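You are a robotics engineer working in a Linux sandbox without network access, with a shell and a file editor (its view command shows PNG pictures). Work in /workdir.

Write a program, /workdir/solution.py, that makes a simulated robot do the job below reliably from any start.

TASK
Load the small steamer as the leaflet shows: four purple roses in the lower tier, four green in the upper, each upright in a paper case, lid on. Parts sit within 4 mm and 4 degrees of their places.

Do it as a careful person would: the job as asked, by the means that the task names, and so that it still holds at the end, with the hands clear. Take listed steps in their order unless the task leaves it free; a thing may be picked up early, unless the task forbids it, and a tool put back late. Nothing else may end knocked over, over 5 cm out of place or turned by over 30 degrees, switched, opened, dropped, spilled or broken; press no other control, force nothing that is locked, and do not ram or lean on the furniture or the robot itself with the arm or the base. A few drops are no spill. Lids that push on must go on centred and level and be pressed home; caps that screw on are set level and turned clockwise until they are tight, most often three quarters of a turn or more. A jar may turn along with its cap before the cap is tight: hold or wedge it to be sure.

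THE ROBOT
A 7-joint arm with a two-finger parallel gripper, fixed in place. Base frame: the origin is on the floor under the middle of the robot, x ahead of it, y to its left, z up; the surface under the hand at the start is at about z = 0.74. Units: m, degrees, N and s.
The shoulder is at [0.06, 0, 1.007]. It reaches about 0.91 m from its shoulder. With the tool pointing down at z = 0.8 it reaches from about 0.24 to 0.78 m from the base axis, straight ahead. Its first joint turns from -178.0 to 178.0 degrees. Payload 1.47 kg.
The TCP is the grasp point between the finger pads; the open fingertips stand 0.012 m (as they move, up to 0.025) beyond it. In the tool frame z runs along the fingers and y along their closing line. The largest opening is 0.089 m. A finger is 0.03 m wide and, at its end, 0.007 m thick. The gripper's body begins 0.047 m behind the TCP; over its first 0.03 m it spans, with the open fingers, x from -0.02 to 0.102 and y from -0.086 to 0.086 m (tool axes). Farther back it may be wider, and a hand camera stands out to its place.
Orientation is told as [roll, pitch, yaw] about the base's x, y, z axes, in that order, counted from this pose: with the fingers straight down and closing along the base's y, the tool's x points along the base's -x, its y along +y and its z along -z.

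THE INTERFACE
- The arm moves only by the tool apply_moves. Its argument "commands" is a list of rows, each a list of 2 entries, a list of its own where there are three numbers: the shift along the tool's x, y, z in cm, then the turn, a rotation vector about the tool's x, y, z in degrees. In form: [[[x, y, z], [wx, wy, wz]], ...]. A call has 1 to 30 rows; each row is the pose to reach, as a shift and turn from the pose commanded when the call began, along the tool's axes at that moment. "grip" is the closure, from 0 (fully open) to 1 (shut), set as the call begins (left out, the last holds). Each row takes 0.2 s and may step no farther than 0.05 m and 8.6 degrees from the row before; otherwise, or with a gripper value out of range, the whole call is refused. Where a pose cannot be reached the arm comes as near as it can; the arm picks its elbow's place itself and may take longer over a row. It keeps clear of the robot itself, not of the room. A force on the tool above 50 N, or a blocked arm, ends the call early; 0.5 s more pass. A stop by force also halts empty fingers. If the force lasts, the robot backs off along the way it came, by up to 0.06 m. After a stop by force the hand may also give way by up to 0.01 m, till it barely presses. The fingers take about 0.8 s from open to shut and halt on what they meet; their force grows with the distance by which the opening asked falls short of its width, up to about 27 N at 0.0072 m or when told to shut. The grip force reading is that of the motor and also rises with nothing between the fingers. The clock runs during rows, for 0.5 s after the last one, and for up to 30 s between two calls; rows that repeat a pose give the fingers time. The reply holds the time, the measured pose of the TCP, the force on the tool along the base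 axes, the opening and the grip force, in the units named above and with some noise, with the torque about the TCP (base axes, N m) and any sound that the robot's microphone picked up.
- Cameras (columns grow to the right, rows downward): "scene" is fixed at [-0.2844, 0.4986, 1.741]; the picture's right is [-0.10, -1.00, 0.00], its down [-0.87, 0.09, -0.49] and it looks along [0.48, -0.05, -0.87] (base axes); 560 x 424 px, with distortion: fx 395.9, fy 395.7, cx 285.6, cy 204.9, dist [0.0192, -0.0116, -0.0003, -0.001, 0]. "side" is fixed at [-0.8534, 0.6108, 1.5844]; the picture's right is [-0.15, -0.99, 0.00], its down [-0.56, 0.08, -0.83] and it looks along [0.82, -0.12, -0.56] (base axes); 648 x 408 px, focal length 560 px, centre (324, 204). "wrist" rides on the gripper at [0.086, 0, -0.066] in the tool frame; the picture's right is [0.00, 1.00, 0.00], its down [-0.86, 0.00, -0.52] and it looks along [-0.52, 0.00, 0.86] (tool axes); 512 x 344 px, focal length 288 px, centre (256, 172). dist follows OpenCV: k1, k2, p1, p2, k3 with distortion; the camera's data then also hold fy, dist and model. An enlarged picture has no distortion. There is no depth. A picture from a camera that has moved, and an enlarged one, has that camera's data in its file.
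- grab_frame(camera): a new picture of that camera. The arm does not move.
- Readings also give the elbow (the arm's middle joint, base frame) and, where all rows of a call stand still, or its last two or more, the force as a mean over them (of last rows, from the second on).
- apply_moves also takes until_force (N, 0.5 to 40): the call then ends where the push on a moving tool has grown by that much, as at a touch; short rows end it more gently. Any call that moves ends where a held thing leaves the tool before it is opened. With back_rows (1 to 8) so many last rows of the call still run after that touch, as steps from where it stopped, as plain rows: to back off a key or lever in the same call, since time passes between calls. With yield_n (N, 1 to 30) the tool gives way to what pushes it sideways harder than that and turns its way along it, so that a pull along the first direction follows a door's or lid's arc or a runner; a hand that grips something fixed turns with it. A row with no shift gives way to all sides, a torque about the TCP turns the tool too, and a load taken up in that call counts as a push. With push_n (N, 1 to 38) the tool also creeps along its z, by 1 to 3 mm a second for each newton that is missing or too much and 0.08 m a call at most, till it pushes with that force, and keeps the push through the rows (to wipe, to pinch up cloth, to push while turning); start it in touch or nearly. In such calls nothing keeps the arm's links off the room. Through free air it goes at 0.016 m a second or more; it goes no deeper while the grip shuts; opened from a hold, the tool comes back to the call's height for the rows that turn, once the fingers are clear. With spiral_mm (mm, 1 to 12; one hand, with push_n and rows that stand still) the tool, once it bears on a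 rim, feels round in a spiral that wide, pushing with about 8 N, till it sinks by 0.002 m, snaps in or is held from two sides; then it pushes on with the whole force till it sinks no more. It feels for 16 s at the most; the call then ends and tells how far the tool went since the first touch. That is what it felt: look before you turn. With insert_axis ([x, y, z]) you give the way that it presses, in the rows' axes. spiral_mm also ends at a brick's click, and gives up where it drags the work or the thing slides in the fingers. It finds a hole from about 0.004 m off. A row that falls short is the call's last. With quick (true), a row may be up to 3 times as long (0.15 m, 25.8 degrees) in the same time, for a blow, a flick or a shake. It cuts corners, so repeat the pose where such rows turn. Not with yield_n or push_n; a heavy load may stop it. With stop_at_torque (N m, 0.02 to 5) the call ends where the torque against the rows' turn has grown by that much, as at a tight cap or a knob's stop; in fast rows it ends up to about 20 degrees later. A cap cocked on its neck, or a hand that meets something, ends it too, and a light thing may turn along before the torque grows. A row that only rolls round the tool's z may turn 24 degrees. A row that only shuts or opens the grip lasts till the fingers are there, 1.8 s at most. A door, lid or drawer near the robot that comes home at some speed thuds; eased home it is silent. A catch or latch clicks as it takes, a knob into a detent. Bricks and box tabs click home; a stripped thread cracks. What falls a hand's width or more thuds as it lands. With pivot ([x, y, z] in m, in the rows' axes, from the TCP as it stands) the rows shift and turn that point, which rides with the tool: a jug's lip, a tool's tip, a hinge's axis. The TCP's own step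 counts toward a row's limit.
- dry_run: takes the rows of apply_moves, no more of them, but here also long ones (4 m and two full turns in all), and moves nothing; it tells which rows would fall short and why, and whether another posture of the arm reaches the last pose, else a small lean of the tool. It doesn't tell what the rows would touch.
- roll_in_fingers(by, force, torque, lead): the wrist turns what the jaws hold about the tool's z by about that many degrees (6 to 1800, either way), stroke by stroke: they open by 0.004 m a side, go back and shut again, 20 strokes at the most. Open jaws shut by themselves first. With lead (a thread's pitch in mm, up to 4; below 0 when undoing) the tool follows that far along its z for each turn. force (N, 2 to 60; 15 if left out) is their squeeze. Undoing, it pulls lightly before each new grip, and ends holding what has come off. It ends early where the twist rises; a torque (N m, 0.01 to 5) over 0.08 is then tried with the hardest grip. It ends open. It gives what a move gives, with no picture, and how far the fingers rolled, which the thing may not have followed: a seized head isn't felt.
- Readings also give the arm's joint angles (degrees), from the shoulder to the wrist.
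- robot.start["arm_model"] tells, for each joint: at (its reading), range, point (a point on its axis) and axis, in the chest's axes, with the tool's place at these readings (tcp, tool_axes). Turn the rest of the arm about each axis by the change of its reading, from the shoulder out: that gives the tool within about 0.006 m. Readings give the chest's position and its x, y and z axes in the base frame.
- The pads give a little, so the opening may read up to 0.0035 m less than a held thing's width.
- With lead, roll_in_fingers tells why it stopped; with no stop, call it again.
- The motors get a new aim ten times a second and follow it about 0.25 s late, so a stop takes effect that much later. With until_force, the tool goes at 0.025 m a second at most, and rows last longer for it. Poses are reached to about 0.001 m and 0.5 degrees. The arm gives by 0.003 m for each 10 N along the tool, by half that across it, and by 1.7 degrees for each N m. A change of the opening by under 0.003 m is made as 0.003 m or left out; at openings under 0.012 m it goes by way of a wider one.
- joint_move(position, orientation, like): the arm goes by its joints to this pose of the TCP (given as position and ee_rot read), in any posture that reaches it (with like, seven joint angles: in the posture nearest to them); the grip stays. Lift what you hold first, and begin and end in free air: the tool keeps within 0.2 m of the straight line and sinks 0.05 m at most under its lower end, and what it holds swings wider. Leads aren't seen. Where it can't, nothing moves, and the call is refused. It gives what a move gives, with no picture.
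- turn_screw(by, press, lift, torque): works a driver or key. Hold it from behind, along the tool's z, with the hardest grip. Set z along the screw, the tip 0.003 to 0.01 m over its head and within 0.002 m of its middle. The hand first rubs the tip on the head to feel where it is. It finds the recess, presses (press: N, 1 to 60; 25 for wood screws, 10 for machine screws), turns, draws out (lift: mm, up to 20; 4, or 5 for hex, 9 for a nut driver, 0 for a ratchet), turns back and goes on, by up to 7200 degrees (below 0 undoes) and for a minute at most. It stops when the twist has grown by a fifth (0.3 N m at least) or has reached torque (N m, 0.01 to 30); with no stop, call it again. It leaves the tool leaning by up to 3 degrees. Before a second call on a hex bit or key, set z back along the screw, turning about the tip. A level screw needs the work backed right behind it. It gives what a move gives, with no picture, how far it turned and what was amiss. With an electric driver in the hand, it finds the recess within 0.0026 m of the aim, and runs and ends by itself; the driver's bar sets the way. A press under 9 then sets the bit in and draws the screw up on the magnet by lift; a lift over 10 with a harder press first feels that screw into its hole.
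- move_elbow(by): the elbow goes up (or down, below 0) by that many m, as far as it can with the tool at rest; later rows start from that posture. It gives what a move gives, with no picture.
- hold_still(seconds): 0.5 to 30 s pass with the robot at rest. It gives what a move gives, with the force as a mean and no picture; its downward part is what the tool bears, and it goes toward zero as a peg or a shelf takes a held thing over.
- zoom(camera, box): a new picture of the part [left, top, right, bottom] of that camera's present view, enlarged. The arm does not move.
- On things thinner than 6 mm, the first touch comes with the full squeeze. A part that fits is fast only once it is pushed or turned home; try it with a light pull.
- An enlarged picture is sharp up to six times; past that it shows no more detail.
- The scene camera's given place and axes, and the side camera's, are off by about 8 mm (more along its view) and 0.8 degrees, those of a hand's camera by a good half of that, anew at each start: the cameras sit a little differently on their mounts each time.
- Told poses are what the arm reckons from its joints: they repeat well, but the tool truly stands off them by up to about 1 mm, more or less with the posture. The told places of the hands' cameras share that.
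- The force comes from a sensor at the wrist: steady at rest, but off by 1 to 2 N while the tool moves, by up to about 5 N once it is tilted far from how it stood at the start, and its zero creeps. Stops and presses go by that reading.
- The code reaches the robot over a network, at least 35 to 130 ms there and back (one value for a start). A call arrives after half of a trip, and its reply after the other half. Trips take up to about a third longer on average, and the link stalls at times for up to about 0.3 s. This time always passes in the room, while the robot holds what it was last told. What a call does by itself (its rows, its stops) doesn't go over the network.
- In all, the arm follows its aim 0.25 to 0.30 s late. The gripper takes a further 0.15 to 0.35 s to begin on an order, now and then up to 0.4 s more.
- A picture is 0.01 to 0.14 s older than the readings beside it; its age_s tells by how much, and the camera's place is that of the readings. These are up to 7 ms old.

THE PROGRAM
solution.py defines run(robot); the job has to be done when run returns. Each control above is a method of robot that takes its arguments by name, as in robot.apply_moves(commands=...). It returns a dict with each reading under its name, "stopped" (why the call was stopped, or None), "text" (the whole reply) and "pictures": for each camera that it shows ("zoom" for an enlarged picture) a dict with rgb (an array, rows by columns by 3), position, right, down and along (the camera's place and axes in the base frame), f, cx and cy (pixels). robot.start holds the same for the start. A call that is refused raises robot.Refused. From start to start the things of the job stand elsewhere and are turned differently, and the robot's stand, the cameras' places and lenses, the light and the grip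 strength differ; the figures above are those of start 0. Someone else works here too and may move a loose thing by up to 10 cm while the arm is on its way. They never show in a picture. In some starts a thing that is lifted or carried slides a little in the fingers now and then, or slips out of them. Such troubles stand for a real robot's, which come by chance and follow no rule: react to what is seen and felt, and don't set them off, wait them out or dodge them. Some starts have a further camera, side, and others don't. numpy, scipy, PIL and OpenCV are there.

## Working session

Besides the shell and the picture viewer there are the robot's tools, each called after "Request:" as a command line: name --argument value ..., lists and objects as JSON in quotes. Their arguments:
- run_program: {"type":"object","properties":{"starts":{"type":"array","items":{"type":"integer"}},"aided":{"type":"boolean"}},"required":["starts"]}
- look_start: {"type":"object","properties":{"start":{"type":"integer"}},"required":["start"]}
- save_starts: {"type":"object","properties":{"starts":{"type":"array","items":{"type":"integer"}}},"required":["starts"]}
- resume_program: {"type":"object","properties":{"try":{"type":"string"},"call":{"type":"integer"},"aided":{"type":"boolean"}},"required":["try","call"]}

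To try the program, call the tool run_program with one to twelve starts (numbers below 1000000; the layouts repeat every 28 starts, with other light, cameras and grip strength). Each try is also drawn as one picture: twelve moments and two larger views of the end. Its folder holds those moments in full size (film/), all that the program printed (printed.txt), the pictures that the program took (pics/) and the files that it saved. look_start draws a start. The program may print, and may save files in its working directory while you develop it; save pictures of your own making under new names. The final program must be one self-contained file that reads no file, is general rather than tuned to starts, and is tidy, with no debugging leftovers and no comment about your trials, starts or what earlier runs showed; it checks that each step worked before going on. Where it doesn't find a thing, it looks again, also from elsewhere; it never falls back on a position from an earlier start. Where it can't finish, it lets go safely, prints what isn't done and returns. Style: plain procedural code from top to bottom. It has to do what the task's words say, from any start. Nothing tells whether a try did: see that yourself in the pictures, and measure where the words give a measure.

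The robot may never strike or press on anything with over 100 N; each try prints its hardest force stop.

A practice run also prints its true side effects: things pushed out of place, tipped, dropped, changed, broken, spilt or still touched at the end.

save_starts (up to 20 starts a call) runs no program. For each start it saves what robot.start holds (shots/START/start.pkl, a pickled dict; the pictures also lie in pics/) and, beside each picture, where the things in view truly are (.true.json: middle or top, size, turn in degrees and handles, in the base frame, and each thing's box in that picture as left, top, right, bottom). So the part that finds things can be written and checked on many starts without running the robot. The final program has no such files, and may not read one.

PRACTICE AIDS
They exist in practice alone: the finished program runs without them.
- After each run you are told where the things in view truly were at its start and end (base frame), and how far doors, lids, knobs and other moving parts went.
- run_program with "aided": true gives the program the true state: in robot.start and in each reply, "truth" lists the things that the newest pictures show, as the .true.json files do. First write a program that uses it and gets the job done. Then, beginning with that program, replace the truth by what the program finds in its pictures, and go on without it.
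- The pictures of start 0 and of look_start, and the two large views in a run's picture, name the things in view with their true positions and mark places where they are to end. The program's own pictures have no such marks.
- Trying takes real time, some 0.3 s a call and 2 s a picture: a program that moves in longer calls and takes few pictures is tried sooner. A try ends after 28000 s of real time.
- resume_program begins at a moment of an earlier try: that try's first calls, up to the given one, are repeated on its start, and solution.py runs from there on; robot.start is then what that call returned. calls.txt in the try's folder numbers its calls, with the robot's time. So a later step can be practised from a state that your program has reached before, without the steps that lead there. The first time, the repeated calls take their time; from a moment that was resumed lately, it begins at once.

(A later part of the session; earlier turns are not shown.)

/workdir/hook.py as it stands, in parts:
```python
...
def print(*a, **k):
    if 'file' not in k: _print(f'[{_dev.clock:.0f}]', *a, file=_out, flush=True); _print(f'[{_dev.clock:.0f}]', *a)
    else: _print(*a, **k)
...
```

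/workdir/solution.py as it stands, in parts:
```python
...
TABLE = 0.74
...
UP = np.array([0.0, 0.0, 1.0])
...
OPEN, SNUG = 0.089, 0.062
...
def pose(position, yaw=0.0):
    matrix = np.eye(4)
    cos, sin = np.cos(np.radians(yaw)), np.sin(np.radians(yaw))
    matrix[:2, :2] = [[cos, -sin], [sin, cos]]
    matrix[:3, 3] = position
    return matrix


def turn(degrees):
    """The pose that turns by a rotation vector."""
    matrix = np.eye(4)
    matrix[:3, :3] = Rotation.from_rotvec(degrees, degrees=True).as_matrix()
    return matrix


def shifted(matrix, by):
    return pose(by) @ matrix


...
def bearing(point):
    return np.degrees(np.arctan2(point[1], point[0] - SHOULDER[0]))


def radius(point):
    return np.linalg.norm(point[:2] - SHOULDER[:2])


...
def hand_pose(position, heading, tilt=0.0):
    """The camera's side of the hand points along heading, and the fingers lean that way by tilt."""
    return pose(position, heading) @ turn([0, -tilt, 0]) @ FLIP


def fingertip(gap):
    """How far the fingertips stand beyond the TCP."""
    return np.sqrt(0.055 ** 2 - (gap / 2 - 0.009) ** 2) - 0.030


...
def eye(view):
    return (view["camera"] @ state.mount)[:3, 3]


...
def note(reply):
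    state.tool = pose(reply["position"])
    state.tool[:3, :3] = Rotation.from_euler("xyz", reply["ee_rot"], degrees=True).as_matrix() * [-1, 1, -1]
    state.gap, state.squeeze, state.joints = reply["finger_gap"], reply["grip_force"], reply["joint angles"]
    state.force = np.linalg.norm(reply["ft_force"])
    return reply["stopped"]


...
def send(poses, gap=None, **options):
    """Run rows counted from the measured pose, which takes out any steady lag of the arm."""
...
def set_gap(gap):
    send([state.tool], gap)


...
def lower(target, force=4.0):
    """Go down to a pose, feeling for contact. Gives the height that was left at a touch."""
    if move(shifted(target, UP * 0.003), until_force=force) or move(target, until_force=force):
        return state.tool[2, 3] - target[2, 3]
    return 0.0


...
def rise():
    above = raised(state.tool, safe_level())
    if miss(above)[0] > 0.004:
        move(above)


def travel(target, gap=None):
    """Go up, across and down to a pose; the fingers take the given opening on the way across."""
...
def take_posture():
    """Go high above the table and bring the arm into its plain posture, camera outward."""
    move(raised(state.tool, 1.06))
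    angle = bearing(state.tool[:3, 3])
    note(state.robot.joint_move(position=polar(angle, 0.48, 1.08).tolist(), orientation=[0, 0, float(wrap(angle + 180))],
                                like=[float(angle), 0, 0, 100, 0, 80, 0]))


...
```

Request:
run_program --starts '[68,64,28,33,60,67,34,52,69,32]'

```text
start 68: the program ran to its end; ended at 756 s after 626 calls; force stops 0; side effects: mini rose purple broken; picture: runs/036_start68/film.png
truly, at the start (base frame, m): small steamer pan middle [0.661, -0.042, 0.77], turned -86.0 degrees; small steamer tier middle [0.696, 0.333, 0.776], turned 75.0 degrees; paper case middle [0.599, 0.144, 0.748], turned 28.0 degrees; purple dough rose middle [0.379, -0.274, 0.758], turned 16.0 degrees; paper case middle [0.423, 0.213, 0.748], turned -92.0 degrees; purple dough rose middle [0.491, -0.269, 0.758], turned -33.0 degrees; paper case middle [0.398, 0.3, 0.748], turned -149.0 degrees; purple dough rose middle [0.629, -0.476, 0.758], turned 0.0 degrees; paper case middle [0.444, 0.486, 0.748], turned -125.0 degrees; purple dough rose middle [0.553, -0.567, 0.758], turned 32.0 degrees; small steamer tier middle [0.654, -0.302, 0.776], turned -81.0 degrees; paper case middle [0.486, 0.3, 0.748], turned 10.0 degrees; green dough rose middle [0.5, -0.181, 0.758], turned 125.0 degrees; paper case middle [0.707, 0.139, 0.748], turned -130.0 degrees; green dough rose middle [0.505, -0.35, 0.758], turned 42.0 degrees; paper case middle [0.414, 0.394, 0.748], turned -121.0 degrees
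truly, at the end (base frame, m): small steamer pan middle [0.661, -0.042, 0.77], turned -86.0 degrees; small steamer tier middle [0.696, 0.333, 0.776], turned 75.0 degrees; paper case middle [0.599, 0.144, 0.748], turned 28.0 degrees; purple dough rose middle [0.381, -0.273, 0.758], turned 14.0 degrees; paper case middle [0.423, 0.213, 0.748], turned -92.0 degrees; purple dough rose middle [0.491, -0.269, 0.758], turned -29.0 degrees; paper case middle [0.398, 0.3, 0.748], turned -149.0 degrees; purple dough rose middle [0.632, -0.48, 0.758], turned 5.0 degrees; paper case middle [0.444, 0.486, 0.748], turned -125.0 degrees; purple dough rose middle [0.555, -0.568, 0.758], turned 26.0 degrees; small steamer tier middle [0.654, -0.302, 0.776], turned -81.0 degrees; paper case middle [0.486, 0.3, 0.748], turned 10.0 degrees; green dough rose middle [0.5, -0.182, 0.758], turned 119.0 degrees; paper case middle [0.707, 0.139, 0.748], turned -130.0 degrees; green dough rose middle [0.507, -0.351, 0.758], turned 48.0 degrees; paper case middle [0.414, 0.394, 0.748], turned -121.0 degrees

start 64: the program ran to its end; ended at 767 s after 629 calls; force stops 0; side effects: mini rose green broken; picture: runs/036_start64/film.png
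truly, at the start (base frame, m): small steamer pan middle [0.555, 0.513, 0.77], turned 134.0 degrees; small steamer tier middle [0.348, 0.678, 0.776], turned -51.0 degrees; paper case middle [0.284, 0.457, 0.748], turned -90.0 degrees; purple dough rose middle [0.622, 0.136, 0.758], turned -2.0 degrees; paper case middle [0.187, 0.491, 0.748], turned -42.0 degrees; purple dough rose middle [0.518, 0.216, 0.758], turned 68.0 degrees; paper case middle [0.161, 0.577, 0.748], turned -27.0 degrees; purple dough rose middle [0.516, 0.112, 0.758], turned 107.0 degrees; paper case middle [0.184, 0.81, 0.748], turned -120.0 degrees; purple dough rose middle [0.741, -0.046, 0.758], turned 42.0 degrees; small steamer tier middle [0.705, 0.324, 0.776], turned 40.0 degrees; paper case middle [0.24, 0.361, 0.748], turned 58.0 degrees; green dough rose middle [0.422, 0.157, 0.758], turned 130.0 degrees; paper case middle [0.067, 0.702, 0.748], turned 124.0 degrees; green dough rose middle [0.705, 0.114, 0.758], turned 71.0 degrees; paper case middle [0.052, 0.57, 0.748], turned -131.0 degrees
truly, at the end (base frame, m): small steamer pan middle [0.555, 0.513, 0.77], turned 134.0 degrees; small steamer tier middle [0.348, 0.678, 0.776], turned -51.0 degrees; paper case middle [0.284, 0.457, 0.748], turned -90.0 degrees; purple dough rose middle [0.624, 0.136, 0.758], turned -1.0 degrees; paper case middle [0.187, 0.491, 0.748], turned -42.0 degrees; purple dough rose middle [0.519, 0.216, 0.758], turned 70.0 degrees; paper case middle [0.161, 0.577, 0.748], turned -27.0 degrees; purple dough rose middle [0.516, 0.112, 0.758], turned 111.0 degrees; paper case middle [0.184, 0.81, 0.748], turned -120.0 degrees; purple dough rose middle [0.741, -0.046, 0.758], turned 39.0 degrees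; small steamer tier middle [0.705, 0.324, 0.776], turned 40.0 degrees; paper case middle [0.24, 0.361, 0.748], turned 58.0 degrees; green dough rose middle [0.42, 0.156, 0.758], turned 138.0 degrees; paper case middle [0.067, 0.702, 0.748], turned 124.0 degrees; green dough rose middle [0.705, 0.115, 0.758], turned 68.0 degrees; paper case middle [0.052, 0.57, 0.748], turned -131.0 degrees

start 28: the program ran to its end; ended at 804 s after 634 calls; force stops 0; side effects: none; picture: runs/036_start28/film.png
truly, at the start (base frame, m): small steamer pan middle [0.443, 0.487, 0.77], turned -47.0 degrees; small steamer tier middle [0.266, 0.668, 0.776], turned -46.0 degrees; paper case middle [0.237, 0.494, 0.748], turned -39.0 degrees; purple dough rose middle [0.51, 0.216, 0.758], turned -8.0 degrees; paper case middle [0.17, 0.541, 0.748], turned -28.0 degrees; purple dough rose middle [0.714, 0.087, 0.758], turned 23.0 degrees; paper case middle [0.08, 0.644, 0.748], turned -166.0 degrees; purple dough rose middle [0.667, -0.064, 0.758], turned -56.0 degrees; paper case middle [-0.014, 0.777, 0.748], turned 145.0 degrees; purple dough rose middle [0.552, 0.125, 0.758], turned 76.0 degrees; small steamer tier middle [0.665, 0.267, 0.776], turned -41.0 degrees; paper case middle [0.138, 0.458, 0.748], turned -56.0 degrees; green dough rose middle [0.414, 0.225, 0.758], turned 73.0 degrees; paper case middle [0.107, 0.797, 0.748], turned -64.0 degrees; green dough rose middle [0.449, 0.112, 0.758], turned 57.0 degrees; paper case middle [0.032, 0.52, 0.748], turned -29.0 degrees
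truly, at the end (base frame, m): small steamer pan middle [0.443, 0.487, 0.77], turned -47.0 degrees; small steamer tier middle [0.266, 0.668, 0.776], turned -46.0 degrees; paper case middle [0.237, 0.494, 0.748], turned -39.0 degrees; purple dough rose middle [0.51, 0.218, 0.758], turned -1.0 degrees; paper case middle [0.17, 0.541, 0.748], turned -28.0 degrees; purple dough rose middle [0.714, 0.086, 0.758], turned 22.0 degrees; paper case middle [0.08, 0.644, 0.748], turned -166.0 degrees; purple dough rose middle [0.668, -0.065, 0.758], turned -51.0 degrees; paper case middle [-0.014, 0.777, 0.748], turned 145.0 degrees; purple dough rose middle [0.553, 0.126, 0.758], turned 77.0 degrees; small steamer tier middle [0.665, 0.267, 0.776], turned -41.0 degrees; paper case middle [0.138, 0.458, 0.748], turned -56.0 degrees; green dough rose middle [0.414, 0.225, 0.758], turned 78.0 degrees; paper case middle [0.107, 0.797, 0.748], turned -64.0 degrees; green dough rose middle [0.448, 0.112, 0.758], turned 58.0 degrees; paper case middle [0.032, 0.52, 0.748], turned -29.0 degrees

start 33: the program ran to its end; ended at 785 s after 597 calls; force stops 0; side effects: mini rose green broken; picture: runs/036_start33/film.png
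truly, at the start (base frame, m): small steamer pan middle [0.55, 0.386, 0.77], turned -46.0 degrees; small steamer tier middle [0.353, 0.563, 0.776], turned -41.0 degrees; paper case middle [0.323, 0.323, 0.748], turned 52.0 degrees; purple dough rose middle [0.63, 0.131, 0.758], turned -38.0 degrees; paper case middle [0.267, 0.439, 0.748], turned 6.0 degrees; purple dough rose middle [0.658, -0.016, 0.758], turned -36.0 degrees; paper case middle [0.047, 0.463, 0.748], turned -131.0 degrees; purple dough rose middle [0.751, -0.18, 0.758], turned -80.0 degrees; paper case middle [0.167, 0.481, 0.748], turned -33.0 degrees; purple dough rose middle [0.531, 0.154, 0.758], turned 72.0 degrees; small steamer tier middle [0.81, 0.11, 0.776], turned -129.0 degrees; paper case middle [0.235, 0.266, 0.748], turned 35.0 degrees; green dough rose middle [0.343, 0.092, 0.758], turned -47.0 degrees; paper case middle [0.168, 0.321, 0.748], turned -30.0 degrees; green dough rose middle [0.495, 0.086, 0.758], turned 158.0 degrees; paper case middle [0.115, 0.406, 0.748], turned -19.0 degrees
truly, at the end (base frame, m): small steamer pan middle [0.55, 0.386, 0.77], turned -46.0 degrees; small steamer tier middle [0.353, 0.563, 0.776], turned -41.0 degrees; paper case middle [0.323, 0.323, 0.748], turned 52.0 degrees; purple dough rose middle [0.63, 0.13, 0.758], turned -40.0 degrees; paper case middle [0.267, 0.439, 0.748], turned 6.0 degrees; purple dough rose middle [0.595, -0.025, 0.758], turned -35.0 degrees; paper case middle [0.047, 0.463, 0.748], turned -131.0 degrees; purple dough rose middle [0.752, -0.181, 0.758], turned -87.0 degrees; paper case middle [0.167, 0.481, 0.748], turned -33.0 degrees; purple dough rose middle [0.531, 0.155, 0.758], turned 75.0 degrees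; small steamer tier middle [0.81, 0.11, 0.776], turned -129.0 degrees; paper case middle [0.235, 0.266, 0.748], turned 35.0 degrees; green dough rose middle [0.341, 0.092, 0.758], turned -52.0 degrees; paper case middle [0.168, 0.321, 0.748], turned -30.0 degrees; green dough rose middle [0.495, 0.085, 0.758], turned 152.0 degrees; paper case middle [0.115, 0.406, 0.748], turned -19.0 degrees

start 60: the program ran to its end; ended at 669 s after 567 calls; force stops 0; side effects: none; picture: runs/036_start60/film.png
truly, at the start (base frame, m): small steamer pan middle [0.525, 0.513, 0.77], turned -44.0 degrees; small steamer tier middle [0.327, 0.674, 0.776], turned -45.0 degrees; paper case middle [0.461, 0.182, 0.748], turned -156.0 degrees; purple dough rose middle [0.605, 0.264, 0.758], turned 19.0 degrees; paper case middle [0.021, 0.697, 0.748], turned -52.0 degrees; purple dough rose middle [0.638, 0.082, 0.758], turned -124.0 degrees; paper case middle [0.131, 0.745, 0.748], turned 77.0 degrees; purple dough rose middle [0.664, 0.156, 0.758], turned -150.0 degrees; paper case middle [0.156, 0.592, 0.748], turned 40.0 degrees; purple dough rose middle [0.741, 0.119, 0.758], turned -80.0 degrees; small steamer tier middle [0.864, 0.248, 0.776], turned 138.0 degrees; paper case middle [0.26, 0.415, 0.748], turned -87.0 degrees; green dough rose middle [0.721, 0.401, 0.758], turned -162.0 degrees; paper case middle [0.322, 0.489, 0.748], turned -41.0 degrees; green dough rose middle [0.524, 0.122, 0.758], turned 91.0 degrees; paper case middle [-0.032, 0.626, 0.748], turned -47.0 degrees
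truly, at the end (base frame, m): small steamer pan middle [0.525, 0.513, 0.77], turned -44.0 degrees; small steamer tier middle [0.327, 0.674, 0.776], turned -45.0 degrees; paper case middle [0.461, 0.182, 0.748], turned -156.0 degrees; purple dough rose middle [0.605, 0.264, 0.758], turned 11.0 degrees; paper case middle [0.021, 0.697, 0.748], turned -52.0 degrees; purple dough rose middle [0.639, 0.082, 0.758], turned -114.0 degrees; paper case middle [0.131, 0.745, 0.748], turned 77.0 degrees; purple dough rose middle [0.667, 0.157, 0.758], turned -152.0 degrees; paper case middle [0.156, 0.592, 0.748], turned 40.0 degrees; purple dough rose middle [0.745, 0.12, 0.758], turned -80.0 degrees; small steamer tier middle [0.864, 0.248, 0.776], turned 138.0 degrees; paper case middle [0.26, 0.415, 0.748], turned -87.0 degrees; green dough rose middle [0.724, 0.403, 0.758], turned -164.0 degrees; paper case middle [0.322, 0.489, 0.748], turned -41.0 degrees; green dough rose middle [0.524, 0.123, 0.758], turned 90.0 degrees; paper case middle [-0.032, 0.626, 0.748], turned -47.0 degrees

start 67: the program ran to its end; ended at 766 s after 630 calls; force stops 0; side effects: mini rose purple broken; picture: runs/036_start67/film.png
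truly, at the start (base frame, m): small steamer pan middle [0.496, 0.47, 0.77], turned 44.0 degrees; small steamer tier middle [0.265, 0.761, 0.776], turned -140.0 degrees; paper case middle [0.403, 0.672, 0.748], turned 157.0 degrees; purple dough rose middle [0.419, 0.242, 0.758], turned -75.0 degrees; paper case middle [0.329, 0.602, 0.748], turned 172.0 degrees; purple dough rose middle [0.525, 0.201, 0.758], turned 69.0 degrees; paper case middle [0.15, 0.575, 0.748], turned -15.0 degrees; purple dough rose middle [0.614, 0.021, 0.758], turned 58.0 degrees; paper case middle [0.016, 0.744, 0.748], turned 100.0 degrees; purple dough rose middle [0.748, 0.047, 0.758], turned -179.0 degrees; small steamer tier middle [0.668, 0.315, 0.776], turned -38.0 degrees; paper case middle [0.27, 0.524, 0.748], turned 36.0 degrees; green dough rose middle [0.379, 0.156, 0.758], turned -163.0 degrees; paper case middle [0.189, 0.43, 0.748], turned -14.0 degrees; green dough rose middle [0.458, 0.122, 0.758], turned 21.0 degrees; paper case middle [0.039, 0.639, 0.748], turned -31.0 degrees
truly, at the end (base frame, m): small steamer pan middle [0.496, 0.47, 0.77], turned 44.0 degrees; small steamer tier middle [0.265, 0.761, 0.776], turned -140.0 degrees; paper case middle [0.403, 0.672, 0.748], turned 157.0 degrees; purple dough rose middle [0.42, 0.243, 0.758], turned -79.0 degrees; paper case middle [0.329, 0.602, 0.748], turned 172.0 degrees; purple dough rose middle [0.528, 0.199, 0.758], turned 75.0 degrees; paper case middle [0.15, 0.575, 0.748], turned -15.0 degrees; purple dough rose middle [0.614, 0.019, 0.758], turned 54.0 degrees; paper case middle [0.016, 0.744, 0.748], turned 100.0 degrees; purple dough rose middle [0.751, 0.047, 0.758], turned 177.0 degrees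; small steamer tier middle [0.668, 0.315, 0.776], turned -38.0 degrees; paper case middle [0.27, 0.524, 0.748], turned 36.0 degrees; green dough rose middle [0.377, 0.156, 0.758], turned -169.0 degrees; paper case middle [0.189, 0.43, 0.748], turned -14.0 degrees; green dough rose middle [0.458, 0.122, 0.758], turned 25.0 degrees; paper case middle [0.039, 0.639, 0.748], turned -31.0 degrees

start 34: the program ran to its end; ended at 794 s after 632 calls; force stops 0; side effects: none; picture: runs/036_start34/film.png
truly, at the start (base frame, m): small steamer pan middle [0.552, 0.385, 0.77], turned -47.0 degrees; small steamer tier middle [0.339, 0.551, 0.776], turned -57.0 degrees; paper case middle [0.28, 0.277, 0.748], turned -30.0 degrees; purple dough rose middle [0.506, 0.079, 0.758], turned -36.0 degrees; paper case middle [0.277, 0.385, 0.748], turned -42.0 degrees; purple dough rose middle [0.576, 0.135, 0.758], turned -59.0 degrees; paper case middle [0.148, 0.496, 0.748], turned -9.0 degrees; purple dough rose middle [0.659, -0.086, 0.758], turned 150.0 degrees; paper case middle [0.203, 0.677, 0.748], turned -132.0 degrees; purple dough rose middle [0.84, -0.096, 0.758], turned -11.0 degrees; small steamer tier middle [0.769, 0.087, 0.776], turned 139.0 degrees; paper case middle [0.119, 0.4, 0.748], turned 53.0 degrees; green dough rose middle [0.483, -0.005, 0.758], turned 64.0 degrees; paper case middle [0.169, 0.331, 0.748], turned -24.0 degrees; green dough rose middle [0.557, 0.033, 0.758], turned -127.0 degrees; paper case middle [0.045, 0.545, 0.748], turned 155.0 degrees
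truly, at the end (base frame, m): small steamer pan middle [0.552, 0.385, 0.77], turned -47.0 degrees; small steamer tier middle [0.339, 0.551, 0.776], turned -57.0 degrees; paper case middle [0.28, 0.277, 0.748], turned -30.0 degrees; purple dough rose middle [0.506, 0.08, 0.758], turned -41.0 degrees; paper case middle [0.277, 0.385, 0.748], turned -42.0 degrees; purple dough rose middle [0.577, 0.133, 0.758], turned -54.0 degrees; paper case middle [0.148, 0.496, 0.748], turned -9.0 degrees; purple dough rose middle [0.662, -0.087, 0.758], turned 156.0 degrees; paper case middle [0.203, 0.677, 0.748], turned -132.0 degrees; purple dough rose middle [0.843, -0.097, 0.758], turned -7.0 degrees; small steamer tier middle [0.769, 0.087, 0.776], turned 139.0 degrees; paper case middle [0.119, 0.4, 0.748], turned 53.0 degrees; green dough rose middle [0.485, -0.003, 0.758], turned 56.0 degrees; paper case middle [0.169, 0.331, 0.748], turned -24.0 degrees; green dough rose middle [0.558, 0.031, 0.758], turned -119.0 degrees; paper case middle [0.045, 0.545, 0.748], turned 155.0 degrees

start 52: the program ran to its end; ended at 842 s after 652 calls; force stops 0; side effects: mini rose green broken; picture: runs/036_start52/film.png
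truly, at the start (base frame, m): small steamer pan middle [0.433, 0.519, 0.77], turned -47.0 degrees; small steamer tier middle [0.145, 0.81, 0.776], turned -61.0 degrees; paper case middle [0.328, 0.725, 0.748], turned 122.0 degrees; purple dough rose middle [0.415, 0.282, 0.758], turned -158.0 degrees; paper case middle [0.056, 0.499, 0.748], turned 98.0 degrees; purple dough rose middle [0.51, 0.244, 0.758], turned 114.0 degrees; paper case middle [0.089, 0.623, 0.748], turned 23.0 degrees; purple dough rose middle [0.737, 0.066, 0.758], turned -45.0 degrees; paper case middle [0.225, 0.551, 0.748], turned -137.0 degrees; purple dough rose middle [0.695, 0.126, 0.758], turned 100.0 degrees; small steamer tier middle [0.639, 0.335, 0.776], turned -52.0 degrees; paper case middle [0.124, 0.441, 0.748], turned -42.0 degrees; green dough rose middle [0.567, 0.128, 0.758], turned 130.0 degrees; paper case middle [-0.069, 0.609, 0.748], turned 5.0 degrees; green dough rose middle [0.414, 0.183, 0.758], turned -68.0 degrees; paper case middle [-0.006, 0.557, 0.748], turned 131.0 degrees
truly, at the end (base frame, m): small steamer pan middle [0.433, 0.519, 0.77], turned -47.0 degrees; small steamer tier middle [0.145, 0.81, 0.776], turned -61.0 degrees; paper case middle [0.328, 0.725, 0.748], turned 122.0 degrees; purple dough rose middle [0.415, 0.281, 0.758], turned -163.0 degrees; paper case middle [0.056, 0.499, 0.748], turned 98.0 degrees; purple dough rose middle [0.511, 0.246, 0.758], turned 121.0 degrees; paper case middle [0.089, 0.623, 0.748], turned 23.0 degrees; purple dough rose middle [0.739, 0.065, 0.758], turned -39.0 degrees; paper case middle [0.225, 0.551, 0.748], turned -137.0 degrees; purple dough rose middle [0.695, 0.126, 0.758], turned 98.0 degrees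; small steamer tier middle [0.639, 0.335, 0.776], turned -52.0 degrees; paper case middle [0.124, 0.441, 0.748], turned -42.0 degrees; green dough rose middle [0.569, 0.13, 0.758], turned 131.0 degrees; paper case middle [-0.069, 0.609, 0.748], turned 5.0 degrees; green dough rose middle [0.414, 0.182, 0.758], turned -73.0 degrees; paper case middle [-0.006, 0.557, 0.748], turned 131.0 degrees

start 69: the program ran to its end; ended at 820 s after 659 calls; force stops 0; side effects: mini rose purple broken; picture: runs/036_start69/film.png
truly, at the start (base frame, m): small steamer pan middle [0.475, 0.418, 0.77], turned -57.0 degrees; small steamer tier middle [0.265, 0.592, 0.776], turned -50.0 degrees; paper case middle [-0.036, 0.527, 0.748], turned -84.0 degrees; purple dough rose middle [0.515, 0.08, 0.758], turned -18.0 degrees; paper case middle [0.229, 0.393, 0.748], turned 41.0 degrees; purple dough rose middle [0.479, 0.169, 0.758], turned -25.0 degrees; paper case middle [0.183, 0.808, 0.748], turned -2.0 degrees; purple dough rose middle [0.658, -0.15, 0.758], turned 12.0 degrees; paper case middle [0.112, 0.529, 0.748], turned 17.0 degrees; purple dough rose middle [0.581, 0.037, 0.758], turned -16.0 degrees; small steamer tier middle [0.646, 0.215, 0.776], turned -45.0 degrees; paper case middle [0.158, 0.313, 0.748], turned 70.0 degrees; green dough rose middle [0.534, -0.053, 0.758], turned 31.0 degrees; paper case middle [0.135, 0.406, 0.748], turned -41.0 degrees; green dough rose middle [0.759, 0.07, 0.758], turned 92.0 degrees; paper case middle [0.034, 0.47, 0.748], turned -122.0 degrees
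truly, at the end (base frame, m): small steamer pan middle [0.475, 0.418, 0.77], turned -57.0 degrees; small steamer tier middle [0.265, 0.592, 0.776], turned -50.0 degrees; paper case middle [-0.036, 0.527, 0.748], turned -84.0 degrees; purple dough rose middle [0.515, 0.08, 0.758], turned -15.0 degrees; paper case middle [0.229, 0.393, 0.748], turned 41.0 degrees; purple dough rose middle [0.479, 0.169, 0.758], turned -23.0 degrees; paper case middle [0.183, 0.808, 0.748], turned -2.0 degrees; purple dough rose middle [0.663, -0.15, 0.758], turned 6.0 degrees; paper case middle [0.112, 0.529, 0.748], turned 17.0 degrees; purple dough rose middle [0.583, 0.037, 0.758], turned -23.0 degrees; small steamer tier middle [0.646, 0.215, 0.776], turned -45.0 degrees; paper case middle [0.158, 0.313, 0.748], turned 70.0 degrees; green dough rose middle [0.535, -0.053, 0.758], turned 37.0 degrees; paper case middle [0.135, 0.406, 0.748], turned -41.0 degrees; green dough rose middle [0.761, 0.069, 0.758], turned 99.0 degrees; paper case middle [0.034, 0.47, 0.748], turned -122.0 degrees

start 32: the program ran to its end; ended at 701 s after 576 calls; force stops 0; side effects: none; picture: runs/036_start32/film.png
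truly, at the start (base frame, m): small steamer pan middle [0.525, 0.513, 0.77], turned -44.0 degrees; small steamer tier middle [0.327, 0.674, 0.776], turned -45.0 degrees; paper case middle [0.461, 0.182, 0.748], turned -156.0 degrees; purple dough rose middle [0.605, 0.264, 0.758], turned 19.0 degrees; paper case middle [0.021, 0.697, 0.748], turned -52.0 degrees; purple dough rose middle [0.638, 0.082, 0.758], turned -124.0 degrees; paper case middle [0.131, 0.745, 0.748], turned 77.0 degrees; purple dough rose middle [0.664, 0.156, 0.758], turned -150.0 degrees; paper case middle [0.156, 0.592, 0.748], turned 40.0 degrees; purple dough rose middle [0.741, 0.119, 0.758], turned -80.0 degrees; small steamer tier middle [0.864, 0.248, 0.776], turned 138.0 degrees; paper case middle [0.26, 0.415, 0.748], turned -87.0 degrees; green dough rose middle [0.721, 0.401, 0.758], turned -162.0 degrees; paper case middle [0.322, 0.489, 0.748], turned -41.0 degrees; green dough rose middle [0.524, 0.122, 0.758], turned 91.0 degrees; paper case middle [-0.032, 0.626, 0.748], turned -47.0 degrees
truly, at the end (base frame, m): small steamer pan middle [0.525, 0.513, 0.77], turned -44.0 degrees; small steamer tier middle [0.327, 0.674, 0.776], turned -45.0 degrees; paper case middle [0.461, 0.182, 0.748], turned -156.0 degrees; purple dough rose middle [0.605, 0.264, 0.758], turned 19.0 degrees; paper case middle [0.021, 0.697, 0.748], turned -52.0 degrees; purple dough rose middle [0.638, 0.083, 0.758], turned -118.0 degrees; paper case middle [0.131, 0.745, 0.748], turned 77.0 degrees; purple dough rose middle [0.662, 0.156, 0.758], turned -151.0 degrees; paper case middle [0.156, 0.592, 0.748], turned 40.0 degrees; purple dough rose middle [0.74, 0.118, 0.758], turned -81.0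 degrees; small steamer tier middle [0.864, 0.248, 0.776], turned 138.0 degrees; paper case middle [0.26, 0.415, 0.748], turned -87.0 degrees; green dough rose middle [0.723, 0.404, 0.758], turned -164.0 degrees; paper case middle [0.322, 0.489, 0.748], turned -41.0 degrees; green dough rose middle [0.525, 0.124, 0.758], turned 89.0 degrees; paper case middle [-0.032, 0.626, 0.748], turned -47.0 degrees
```

```bash
cd /workdir && cat > ra.py <<'E'
import glob,pickle,numpy as np,sys,collections
np.set_printoptions(precision=2,suppress=True,linewidth=200)
W=collections.defaultdict(list)
for d in sorted(glob.glob(sys.argv[1])):
    for R in pickle.load(open(d+'/rec.pk','rb')):
        W[str(R['way'])].append(R); w=np.array([x[0] for x in R['w']])
        if w[-2:].mean()<0.955*w[:1].mean(): print(d[-3:],R['kind'],R['way'],w.round(),' '.join(f"{g[-2][0]:.1f}"+'!'*g[-2][3] for g in R['g']))
for k,Rs in sorted(W.items()):
    A=np.array([g[-2:] for R in Rs for g in R['g']],float); t=A[:,0,0]
    print(f"{k:22s} n{len(A)} dur p50/90/max",np.percentile(t,[50,90,100]),f">1.65 {np.mean(t>1.65):.2f} >2.2 {np.mean(t>2.2):.2f} left {A[:,0,3].mean():.3f} F1>4 {np.mean(A[:,0,2]>4):.2f} gap",np.percentile(A[:,1,1],[2,50,98]),'F',np.percentile(A[:,1,2],[2,20,50,98]))
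E
python ra.py 'runs/036*'
```

```text
t33 purple [37.5] [95. 94. 93. 93. 95. 94. 91. 89. 89.] 1.3 2.1 1.4 2.4 1.6 3.0! 1.4 1.4 1.6 1.5 2.0 1.2 1.4 1.3 1.4 1.2
t33 green [42, 37.5] [92. 92. 93. 92. 93. 91. 91. 91. 84.] 1.2 1.5 1.3 1.1 1.3 1.3 1.0 2.1! 1.4 1.2 1.5 1.1 1.3 1.3 1.3 1.3
t33 green [42, 38.5] [90. 89. 90. 89. 88. 86. 86. 86. 86.] 1.6 1.4 1.4 1.2 1.4 1.3 1.5 1.4 1.4 1.4 1.4 1.4 1.4 1.4 1.4 1.4
t33 green [41, 38] [88. 88. 88. 89. 88. 87. 85. 84. 83.] 1.4 1.3 1.4 1.5 1.2 1.4 1.4 1.3 1.4 1.4 1.3 1.4 1.4 1.4 1.4 1.4
t34 purple [38.5] [102.  99. 101.  96.  97.  96.  96.  96.  96.] 1.2 1.3 2.2! 1.5 1.4 1.5 1.5 2.1 2.1 1.4 2.1 1.3 1.4 1.6 1.6 1.2
t52 green [44, 36] [91. 90. 89. 90. 84. 83. 83. 81. 83.] 1.3 1.2 1.2 2.1 1.2 1.2 2.0 1.4 1.3 1.3 2.1 1.5 1.3 1.6 1.1 1.3
t60 purple [41, 38] [88. 88. 88. 88. 86. 88. 83. 82. 82.] 0.9 1.2 1.1 1.2 1.0 1.1 1.2 1.2 1.2 1.0 1.0 1.0 1.3 1.3 2.0! 1.3
t64 purple [40.5, 37.5] [90. 90. 89. 89. 89. 89. 89. 85. 86.] 1.3 1.6 1.2 1.0 1.2 1.1 1.3 1.2 1.2 1.4 0.8 1.3 1.3 1.8 1.4 1.4
t64 green [41, 38] [85. 87. 85. 87. 81. 81. 79. 80. 79.] 1.1 1.2 1.0 1.3 1.2 1.2 1.3 1.0 1.5 1.4 1.4 1.4 1.4 1.4 1.4 1.4
t67 purple [40.5, 37.5] [91. 84. 83. 84. 84. 84. 84. 84. 85.] 2.0! 1.4 1.4 1.5 1.4 1.3 1.4 1.4 1.4 1.4 1.4 1.4 1.3 1.4 1.3 1.3
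t67 green [44, 36] [90. 85. 86. 86. 86. 85. 85. 85. 84.] 2.1! 1.2 1.2 1.4 1.2 1.0 2.0! 1.2 2.0! 1.2 2.1! 1.2 2.0! 1.4 1.4 1.4
t68 purple [44, 36] [86. 86. 86. 79. 79. 80. 79. 80. 80.] 1.2 1.4 1.2 1.2 1.3 1.0 2.0! 1.0 2.1! 1.9! 1.3 1.2 1.2 1.2 1.2 1.9!
t68 green [42, 37.5] [93. 91. 89. 88. 89. 87. 88. 88. 88.] 1.9! 1.2 2.0! 1.4 1.0 1.5 1.0 1.4 2.1! 1.2 2.0! 1.2 1.4 2.0! 1.7! 1.2
t68 green [37.5] [85. 79. 79. 79. 78. 79. 78. 78. 79.] 1.4 2.2! 1.5 2.0! 2.1! 1.2 1.3 1.5 1.3 1.2 1.5 1.3 1.3 1.5 1.3 1.2
t68 green [40.5, 37.5] [95. 93. 88. 87. 88. 88. 88. 88. 88.] 1.4 1.0 1.9! 1.3 1.4 1.4 1.4 1.4 1.4 1.6 1.4 1.4 1.4 1.3 1.4 1.4
t69 purple [37.5] [101.  96.  96.  94.  95.  96.  94.  95.  95.] 1.4 1.4 1.5 1.4 1.3 1.4 1.3 1.2 1.4 1.4 1.5 1.6 1.4 1.2 1.3 1.5
t69 green [44, 36] [94. 92. 93. 93. 89. 87. 87. 86. 86.] 1.2 1.2 1.2 1.2 1.2 1.2 2.1! 1.2 2.1! 1.2 1.2 1.2 1.2 1.2 1.9 1.2
[37.5]                 n160 dur p50/90/max [1.4 2.2 3. ] >1.65 0.24 >2.2 0.12 left 0.119 F1>4 0.08 gap [36.72 38.   38.5 ] F [0.22 1.   1.5  3.05]
[38.5]                 n128 dur p50/90/max [1.4  2.03 2.8 ] >1.65 0.18 >2.2 0.02 left 0.102 F1>4 0.07 gap [37.5  38.8  39.25] F [0.4  0.8  1.2  2.48]
[39.5]                 n160 dur p50/90/max [1.4 2.1 2.5] >1.65 0.24 >2.2 0.07 left 0.181 F1>4 0.09 gap [38.3  39.9  40.75] F [0.  0.5 0.9 1.6]
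[40.5, 37.5]           n160 dur p50/90/max [1.3  1.41 2.1 ] >1.65 0.06 >2.2 0.00 left 0.050 F1>4 0.09 gap [36.54 37.7  38.4 ] F [0.2  0.9  1.45 2.8 ]
[41, 38]               n160 dur p50/90/max [1.3 1.5 2.2] >1.65 0.04 >2.2 0.01 left 0.037 F1>4 0.12 gap [36.94 38.1  38.9 ] F [0.3 0.8 1.3 2.5]
[42, 37.5]             n160 dur p50/90/max [1.3 2.  2.4] >1.65 0.26 >2.2 0.03 left 0.206 F1>4 0.14 gap [36.02 37.7  38.5 ] F [0.4  0.9  1.3  6.37]
[42, 38.5]             n144 dur p50/90/max [1.4 1.5 2. ] >1.65 0.06 >2.2 0.00 left 0.062 F1>4 0.08 gap [37.35 38.8  40.  ] F [0.47 0.9  1.2  8.62]
[44, 36]               n160 dur p50/90/max [1.2 2.  2.2] >1.65 0.14 >2.2 0.01 left 0.075 F1>4 0.07 gap [35.2 36.7 37.7] F [0.7  1.38 2.2  3.3 ]
```

```bash
cd /workdir && cat > x6.py <<'E'


import pickle
def run(robot):
    vars(state).update(robot=robot, mount=np.eye(4), held=None, things=[], stack=[], inside=[], seen=[], shades=[], doubts=[], tried=[])
    note(robot.start); T0 = robot.start["truth"]; take_posture(); rec = []
    ros = [t for t in T0 if "rose" in t["name"]]
    def room(t): return min(np.linalg.norm(np.subtract(t["centre"], o["centre"])[:2]) - (0.1 if "steamer" in o["name"] else 0) for o in T0 if o is not t) - 2 * max(0, radius(np.array(t["centre"])) - 0.68)
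    for t, goal in zip(sorted(ros, key=room)[::-1], (37.5, 39.5)):
        P = np.array([*t["centre"][:2], TABLE])
        tool = hand_pose(P + UP * 0.009, bearing(P), 0) @ pose([0, 0, -fingertip(0.042)])
        travel(shifted(tool, UP * 0.06), 0.08); lower(tool)
        for i in range(5):
            send([tool @ turn([0, 0, 2.5])], 0.08); robot.hold_still(seconds=1)
            r = robot.apply_moves(commands=[[[0, 0, 0], [0, 0, -2.5]]], grip=1 - goal / 1000 / OPEN); F = []
            for _ in range(18):
                p = robot.grab_frame(camera="wrist")["pictures"]["wrist"]; F.append((np.asarray(p["rgb"])[150:344, 106:406], p.get("age_s")))
            e = robot.hold_still(seconds=0.5); note(e)
            rec.append((goal, {k: r[k] for k in ("clock", "finger_gap", "grip_force", "stopped")}, F, {k: e[k] for k in ("clock", "finger_gap", "grip_force")}))
        set_gap(0.06); rise()
    pickle.dump(rec, open("rec.pk", "wb"))
E
cat src/*.py x6.py > solution.py
```

```text
(no output)
```

Request:
run_program --starts '[68,67,28]' --aided true

```text
start 68: the program ran to its end; ended at 96 s after 234 calls; force stops 0; side effects: none; picture: runs/037_start68/film.png
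truly, at the start (base frame, m): small steamer pan middle [0.661, -0.042, 0.77], turned -86.0 degrees; small steamer tier middle [0.696, 0.333, 0.776], turned 75.0 degrees; paper case middle [0.599, 0.144, 0.748], turned 28.0 degrees; purple dough rose middle [0.379, -0.274, 0.758], turned 16.0 degrees; paper case middle [0.423, 0.213, 0.748], turned -92.0 degrees; purple dough rose middle [0.491, -0.269, 0.758], turned -33.0 degrees; paper case middle [0.398, 0.3, 0.748], turned -149.0 degrees; purple dough rose middle [0.629, -0.476, 0.758], turned 0.0 degrees; paper case middle [0.444, 0.486, 0.748], turned -125.0 degrees; purple dough rose middle [0.553, -0.567, 0.758], turned 32.0 degrees; small steamer tier middle [0.654, -0.302, 0.776], turned -81.0 degrees; paper case middle [0.486, 0.3, 0.748], turned 10.0 degrees; green dough rose middle [0.5, -0.181, 0.758], turned 125.0 degrees; paper case middle [0.707, 0.139, 0.748], turned -130.0 degrees; green dough rose middle [0.505, -0.35, 0.758], turned 42.0 degrees; paper case middle [0.414, 0.394, 0.748], turned -121.0 degrees
truly, at the end (base frame, m): small steamer pan middle [0.661, -0.042, 0.77], turned -86.0 degrees; small steamer tier middle [0.696, 0.333, 0.776], turned 75.0 degrees; paper case middle [0.599, 0.144, 0.748], turned 28.0 degrees; purple dough rose middle [0.378, -0.275, 0.758], turned 11.0 degrees; paper case middle [0.423, 0.213, 0.748], turned -92.0 degrees; purple dough rose middle [0.491, -0.269, 0.758], turned -33.0 degrees; paper case middle [0.398, 0.3, 0.748], turned -149.0 degrees; purple dough rose middle [0.629, -0.476, 0.758], turned 0.0 degrees; paper case middle [0.444, 0.486, 0.748], turned -125.0 degrees; purple dough rose middle [0.553, -0.567, 0.758], turned 32.0 degrees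; small steamer tier middle [0.654, -0.302, 0.776], turned -81.0 degrees; paper case middle [0.486, 0.3, 0.748], turned 10.0 degrees; green dough rose middle [0.499, -0.182, 0.758], turned 117.0 degrees; paper case middle [0.707, 0.139, 0.748], turned -130.0 degrees; green dough rose middle [0.505, -0.35, 0.758], turned 42.0 degrees; paper case middle [0.414, 0.394, 0.748], turned -121.0 degrees

start 67: the program ran to its end; ended at 92 s after 234 calls; force stops 0; side effects: none; picture: runs/037_start67/film.png
truly, at the start (base frame, m): small steamer pan middle [0.496, 0.47, 0.77], turned 44.0 degrees; small steamer tier middle [0.265, 0.761, 0.776], turned -140.0 degrees; paper case middle [0.403, 0.672, 0.748], turned 157.0 degrees; purple dough rose middle [0.419, 0.242, 0.758], turned -75.0 degrees; paper case middle [0.329, 0.602, 0.748], turned 172.0 degrees; purple dough rose middle [0.525, 0.201, 0.758], turned 69.0 degrees; paper case middle [0.15, 0.575, 0.748], turned -15.0 degrees; purple dough rose middle [0.614, 0.021, 0.758], turned 58.0 degrees; paper case middle [0.016, 0.744, 0.748], turned 100.0 degrees; purple dough rose middle [0.748, 0.047, 0.758], turned -179.0 degrees; small steamer tier middle [0.668, 0.315, 0.776], turned -38.0 degrees; paper case middle [0.27, 0.524, 0.748], turned 36.0 degrees; green dough rose middle [0.379, 0.156, 0.758], turned -163.0 degrees; paper case middle [0.189, 0.43, 0.748], turned -14.0 degrees; green dough rose middle [0.458, 0.122, 0.758], turned 21.0 degrees; paper case middle [0.039, 0.639, 0.748], turned -31.0 degrees
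truly, at the end (base frame, m): small steamer pan middle [0.496, 0.47, 0.77], turned 44.0 degrees; small steamer tier middle [0.265, 0.761, 0.776], turned -140.0 degrees; paper case middle [0.403, 0.672, 0.748], turned 157.0 degrees; purple dough rose middle [0.419, 0.242, 0.758], turned -75.0 degrees; paper case middle [0.329, 0.602, 0.748], turned 172.0 degrees; purple dough rose middle [0.525, 0.201, 0.758], turned 69.0 degrees; paper case middle [0.15, 0.575, 0.748], turned -15.0 degrees; purple dough rose middle [0.615, 0.021, 0.758], turned 49.0 degrees; paper case middle [0.016, 0.744, 0.748], turned 100.0 degrees; purple dough rose middle [0.747, 0.047, 0.758], turned 179.0 degrees; small steamer tier middle [0.668, 0.315, 0.776], turned -38.0 degrees; paper case middle [0.27, 0.524, 0.748], turned 36.0 degrees; green dough rose middle [0.379, 0.156, 0.758], turned -163.0 degrees; paper case middle [0.189, 0.43, 0.748], turned -14.0 degrees; green dough rose middle [0.458, 0.122, 0.758], turned 21.0 degrees; paper case middle [0.039, 0.639, 0.748], turned -31.0 degrees

start 28: the program ran to its end; ended at 116 s after 235 calls; force stops 0; side effects: none; picture: runs/037_start28/film.png
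truly, at the start (base frame, m): small steamer pan middle [0.443, 0.487, 0.77], turned -47.0 degrees; small steamer tier middle [0.266, 0.668, 0.776], turned -46.0 degrees; paper case middle [0.237, 0.494, 0.748], turned -39.0 degrees; purple dough rose middle [0.51, 0.216, 0.758], turned -8.0 degrees; paper case middle [0.17, 0.541, 0.748], turned -28.0 degrees; purple dough rose middle [0.714, 0.087, 0.758], turned 23.0 degrees; paper case middle [0.08, 0.644, 0.748], turned -166.0 degrees; purple dough rose middle [0.667, -0.064, 0.758], turned -56.0 degrees; paper case middle [-0.014, 0.777, 0.748], turned 145.0 degrees; purple dough rose middle [0.552, 0.125, 0.758], turned 76.0 degrees; small steamer tier middle [0.665, 0.267, 0.776], turned -41.0 degrees; paper case middle [0.138, 0.458, 0.748], turned -56.0 degrees; green dough rose middle [0.414, 0.225, 0.758], turned 73.0 degrees; paper case middle [0.107, 0.797, 0.748], turned -64.0 degrees; green dough rose middle [0.449, 0.112, 0.758], turned 57.0 degrees; paper case middle [0.032, 0.52, 0.748], turned -29.0 degrees
truly, at the end (base frame, m): small steamer pan middle [0.443, 0.487, 0.77], turned -47.0 degrees; small steamer tier middle [0.266, 0.668, 0.776], turned -46.0 degrees; paper case middle [0.237, 0.494, 0.748], turned -39.0 degrees; purple dough rose middle [0.51, 0.216, 0.758], turned -8.0 degrees; paper case middle [0.17, 0.541, 0.748], turned -28.0 degrees; purple dough rose middle [0.714, 0.087, 0.758], turned 23.0 degrees; paper case middle [0.08, 0.644, 0.748], turned -166.0 degrees; purple dough rose middle [0.734, -0.045, 0.758], turned -53.0 degrees; paper case middle [-0.014, 0.777, 0.748], turned 145.0 degrees; purple dough rose middle [0.552, 0.125, 0.758], turned 76.0 degrees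; small steamer tier middle [0.665, 0.267, 0.776], turned -41.0 degrees; paper case middle [0.138, 0.458, 0.748], turned -56.0 degrees; green dough rose middle [0.414, 0.225, 0.758], turned 73.0 degrees; paper case middle [0.107, 0.797, 0.748], turned -64.0 degrees; green dough rose middle [0.448, 0.112, 0.758], turned 55.0 degrees; paper case middle [0.032, 0.52, 0.748], turned -29.0 degrees
```

```bash
cd /workdir && cat > rb.py <<'E'
import glob,pickle,numpy as np,cv2,sys
def edges(im):
    g=cv2.GaussianBlur(im.astype(np.float32).max(2),(0,0),0.8)[160:180].mean(0); c=150; out=[]
    for seg in (g[c::-1],g[c:]):
        d=np.diff(np.log(seg+8)); k=30+np.argmin(d[30:]); w=-d[k-2:k+3].clip(None,0); out.append((w*np.arange(k-2,k-2+len(w))).sum()/w.sum())
    return sum(out)
for d in sorted(glob.glob(sys.argv[1])):
    L=[l.split() for l in open(d+'/calls.txt')]; T=[float(l[1]) for l in L if l[3]=='grab_frame']; k=0; print(d)
    for goal,r,F,e in pickle.load(open(d+'/rec.pk','rb')):
        s=np.array([edges(f) for f,a in F]); t=np.array(T[k:k+len(F)])-r['clock']; k+=len(F)
        print(goal,f"{r['finger_gap']*1000:.1f}/{r['grip_force']}",'!'*bool(r['stopped']),f"[{t[-1]:.1f}s]",*(f"{x:.1f}" for x in (s-s[-1])*0.25+e['finger_gap']*1000),f"end {e['finger_gap']*1000:.1f}/{e['grip_force']}")
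E
python rb.py 'runs/037*'; grep -v grab runs/037_start68/calls.txt | sed -n 5,16p
```

```text
runs/037_start28
37.5 36.7/0.0  [2.4s] 36.7 36.7 36.7 36.7 36.7 36.7 36.7 36.7 36.7 36.7 36.7 36.7 36.7 36.7 36.7 36.7 36.7 36.7 end 36.7/0.0
37.5 37.7/0.1  [2.5s] 37.6 37.7 37.7 37.7 37.7 37.7 37.7 37.6 37.6 37.7 37.6 37.7 37.7 37.7 37.7 37.7 37.6 37.7 end 37.7/0.0
37.5 37.2/0.0  [2.5s] 37.2 37.2 37.2 37.2 37.2 37.2 37.2 37.2 37.2 37.2 37.2 37.2 37.2 37.2 37.2 37.2 37.2 37.2 end 37.2/0.1
37.5 37.7/0.1  [2.5s] 37.7 37.7 37.7 37.7 37.7 37.7 37.7 37.7 37.7 37.7 37.7 37.7 37.7 37.7 37.7 37.7 37.7 37.7 end 37.7/0.0
37.5 37.9/0.1  [2.5s] 37.9 38.0 37.9 37.9 37.9 37.9 37.9 37.9 37.9 37.9 37.9 37.9 37.9 37.9 37.9 37.9 37.9 37.9 end 37.9/0.1
39.5 40.3/4.1  [2.5s] 39.8 39.2 39.8 40.1 40.2 40.2 40.1 40.1 40.1 40.1 40.1 40.1 40.1 40.1 40.1 40.1 40.1 40.1 end 40.1/1.2
39.5 39.6/8.7  [2.5s] 38.8 38.4 39.5 39.5 39.9 39.9 39.8 39.6 39.6 39.6 39.6 39.6 39.6 39.6 39.6 39.6 39.6 39.6 end 39.6/0.7
39.5 40.1/1.0  [2.6s] 40.1 40.1 40.1 40.1 40.1 40.1 40.1 40.1 40.1 40.1 40.1 40.1 40.1 40.1 40.1 40.1 40.1 40.1 end 40.1/1.0
39.5 40.3/1.6  [2.5s] 40.2 40.2 40.2 40.0 40.0 40.0 39.5 37.3 35.6 35.1 41.3 41.3 39.9 40.0 40.2 40.1 40.2 40.1 end 40.1/1.4
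39.5 39.6/6.3  [2.8s] 39.0 36.7 35.3 34.9 46.3 39.5 39.6 39.5 39.5 39.6 39.6 39.5 39.6 39.6 39.5 39.6 39.6 39.6 end 39.6/0.6
runs/037_start67
37.5 38.3/2.4  [1.4s] 38.0 38.0 38.0 38.0 38.0 38.0 38.0 38.0 38.0 38.0 38.0 38.0 38.0 38.0 38.0 38.0 38.0 38.0 end 38.0/2.6
37.5 33.9/14.7  [1.1s] 34.6 34.1 33.8 37.6 40.9 40.9 40.9 38.4 38.3 38.3 38.3 38.3 38.3 38.3 38.3 38.3 38.3 38.3 end 38.3/0.7
37.5 37.7/3.4  [1.0s] 37.5 37.5 37.3 37.3 37.2 37.2 37.2 37.2 37.1 37.1 37.1 37.1 37.1 37.1 37.1 37.1 37.1 37.1 end 37.1/1.0
37.5 37.7/2.8  [1.0s] 37.5 37.4 37.3 37.2 37.2 37.2 37.1 37.2 37.1 37.1 37.1 37.1 37.1 37.1 37.1 37.1 37.1 37.1 end 37.1/1.9
37.5 36.0/15.4  [1.0s] 34.0 34.8 34.3 33.8 33.7 33.8 33.4 40.3 45.5 45.8 45.8 41.0 36.7 38.4 38.4 38.4 38.3 38.0 end 38.0/0.9
39.5 40.0/3.0  [1.1s] 40.1 37.8 40.0 39.9 37.5 37.5 39.7 37.5 37.5 37.5 35.2 37.4 37.5 35.2 37.4 37.5 39.7 39.7 end 39.7/0.9
39.5 40.0/1.5  [1.0s] 37.9 37.9 37.8 37.8 40.0 37.8 37.8 37.7 37.7 37.7 40.0 40.0 40.0 37.8 37.8 40.0 40.0 40.0 end 40.0/0.6
39.5 39.7/2.2  [1.0s] 39.5 39.4 39.3 39.3 39.3 39.2 39.1 39.1 39.1 36.9 36.9 39.1 36.9 36.9 36.9 36.9 36.9 39.1 end 39.1/1.0
39.5 40.0/0.9  [0.9s] 40.0 37.7 42.3 40.0 37.7 40.0 37.7 40.0 40.0 40.0 37.7 40.0 40.0 40.0 40.0 37.7 37.7 40.0 end 40.0/0.7
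39.5 39.7/1.6  [0.9s] 40.0 39.9 37.5 37.5 39.8 39.7 37.4 37.4 39.7 39.7 39.7 39.7 39.7 39.7 39.7 39.7 39.7 39.7 end 39.7/0.6
runs/037_start68
37.5 36.7/9.1  [1.7s] 36.7 35.5 34.5 33.6 33.4 33.0 33.5 37.6 40.2 40.3 39.9 37.7 37.7 37.7 37.6 37.6 37.6 37.5 end 37.5/1.1
37.5 38.1/1.7  [1.3s] 37.7 37.7 37.6 37.6 37.5 37.6 37.6 37.5 37.5 37.5 37.5 37.5 37.5 37.5 37.4 37.5 37.5 37.5 end 37.5/1.0
37.5 37.2/2.9  [1.4s] 37.6 37.5 37.5 37.4 37.4 37.3 37.2 37.2 37.2 37.2 37.3 37.3 37.3 37.4 37.3 37.3 37.3 37.2 end 37.2/0.8
37.5 34.7/18.2  [1.4s] 36.4 34.8 34.2 33.6 36.1 40.1 40.2 40.2 38.3 38.0 38.1 38.1 38.1 38.1 38.1 38.1 38.1 38.1 end 38.1/0.2
37.5 37.2/2.6  [1.4s] 37.0 36.9 36.9 36.8 36.7 36.7 36.7 36.7 36.7 36.7 36.7 36.7 36.7 36.7 36.7 36.7 36.7 36.7 end 36.7/1.0
39.5 39.5/2.7  [1.3s] 39.8 39.5 39.4 39.3 39.4 39.3 39.2 39.2 39.2 39.1 39.1 39.2 39.2 39.1 39.2 39.3 39.2 39.2 end 39.2/1.5
39.5 40.0/1.3  [1.4s] 40.1 40.1 40.0 40.0 43.1 40.1 40.0 40.1 40.0 40.0 40.0 40.1 40.0 40.0 40.0 40.0 40.0 40.0 end 40.0/1.0
39.5 40.0/4.2  [1.4s] 40.2 39.9 39.7 39.6 39.6 39.5 39.2 39.2 39.2 39.2 39.2 39.2 42.2 39.2 42.2 42.2 39.3 39.2 end 39.2/1.3
39.5 39.2/2.0  [1.2s] 39.2 39.1 41.9 38.8 38.9 38.9 41.9 38.8 38.9 38.9 38.9 38.9 38.9 38.9 38.9 38.9 38.9 38.9 end 38.9/1.9
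39.5 39.5/4.4  [1.3s] 42.7 39.3 38.9 37.8 39.4 38.4 37.7 37.1 37.5 38.7 46.1 46.5 45.8 42.3 39.2 39.2 39.2 39.2 end 39.2/0.9
5 12.7 s apply_moves
6 13.9 s apply_moves
7 14.7 s apply_moves
8 16.3 s hold_still
9 17.6 s apply_moves
28 20.4 s hold_still
29 21.8 s apply_moves
30 23.3 s hold_still
31 24.7 s apply_moves
50 27.1 s hold_still
51 28.6 s apply_moves
52 30.1 s hold_still
```

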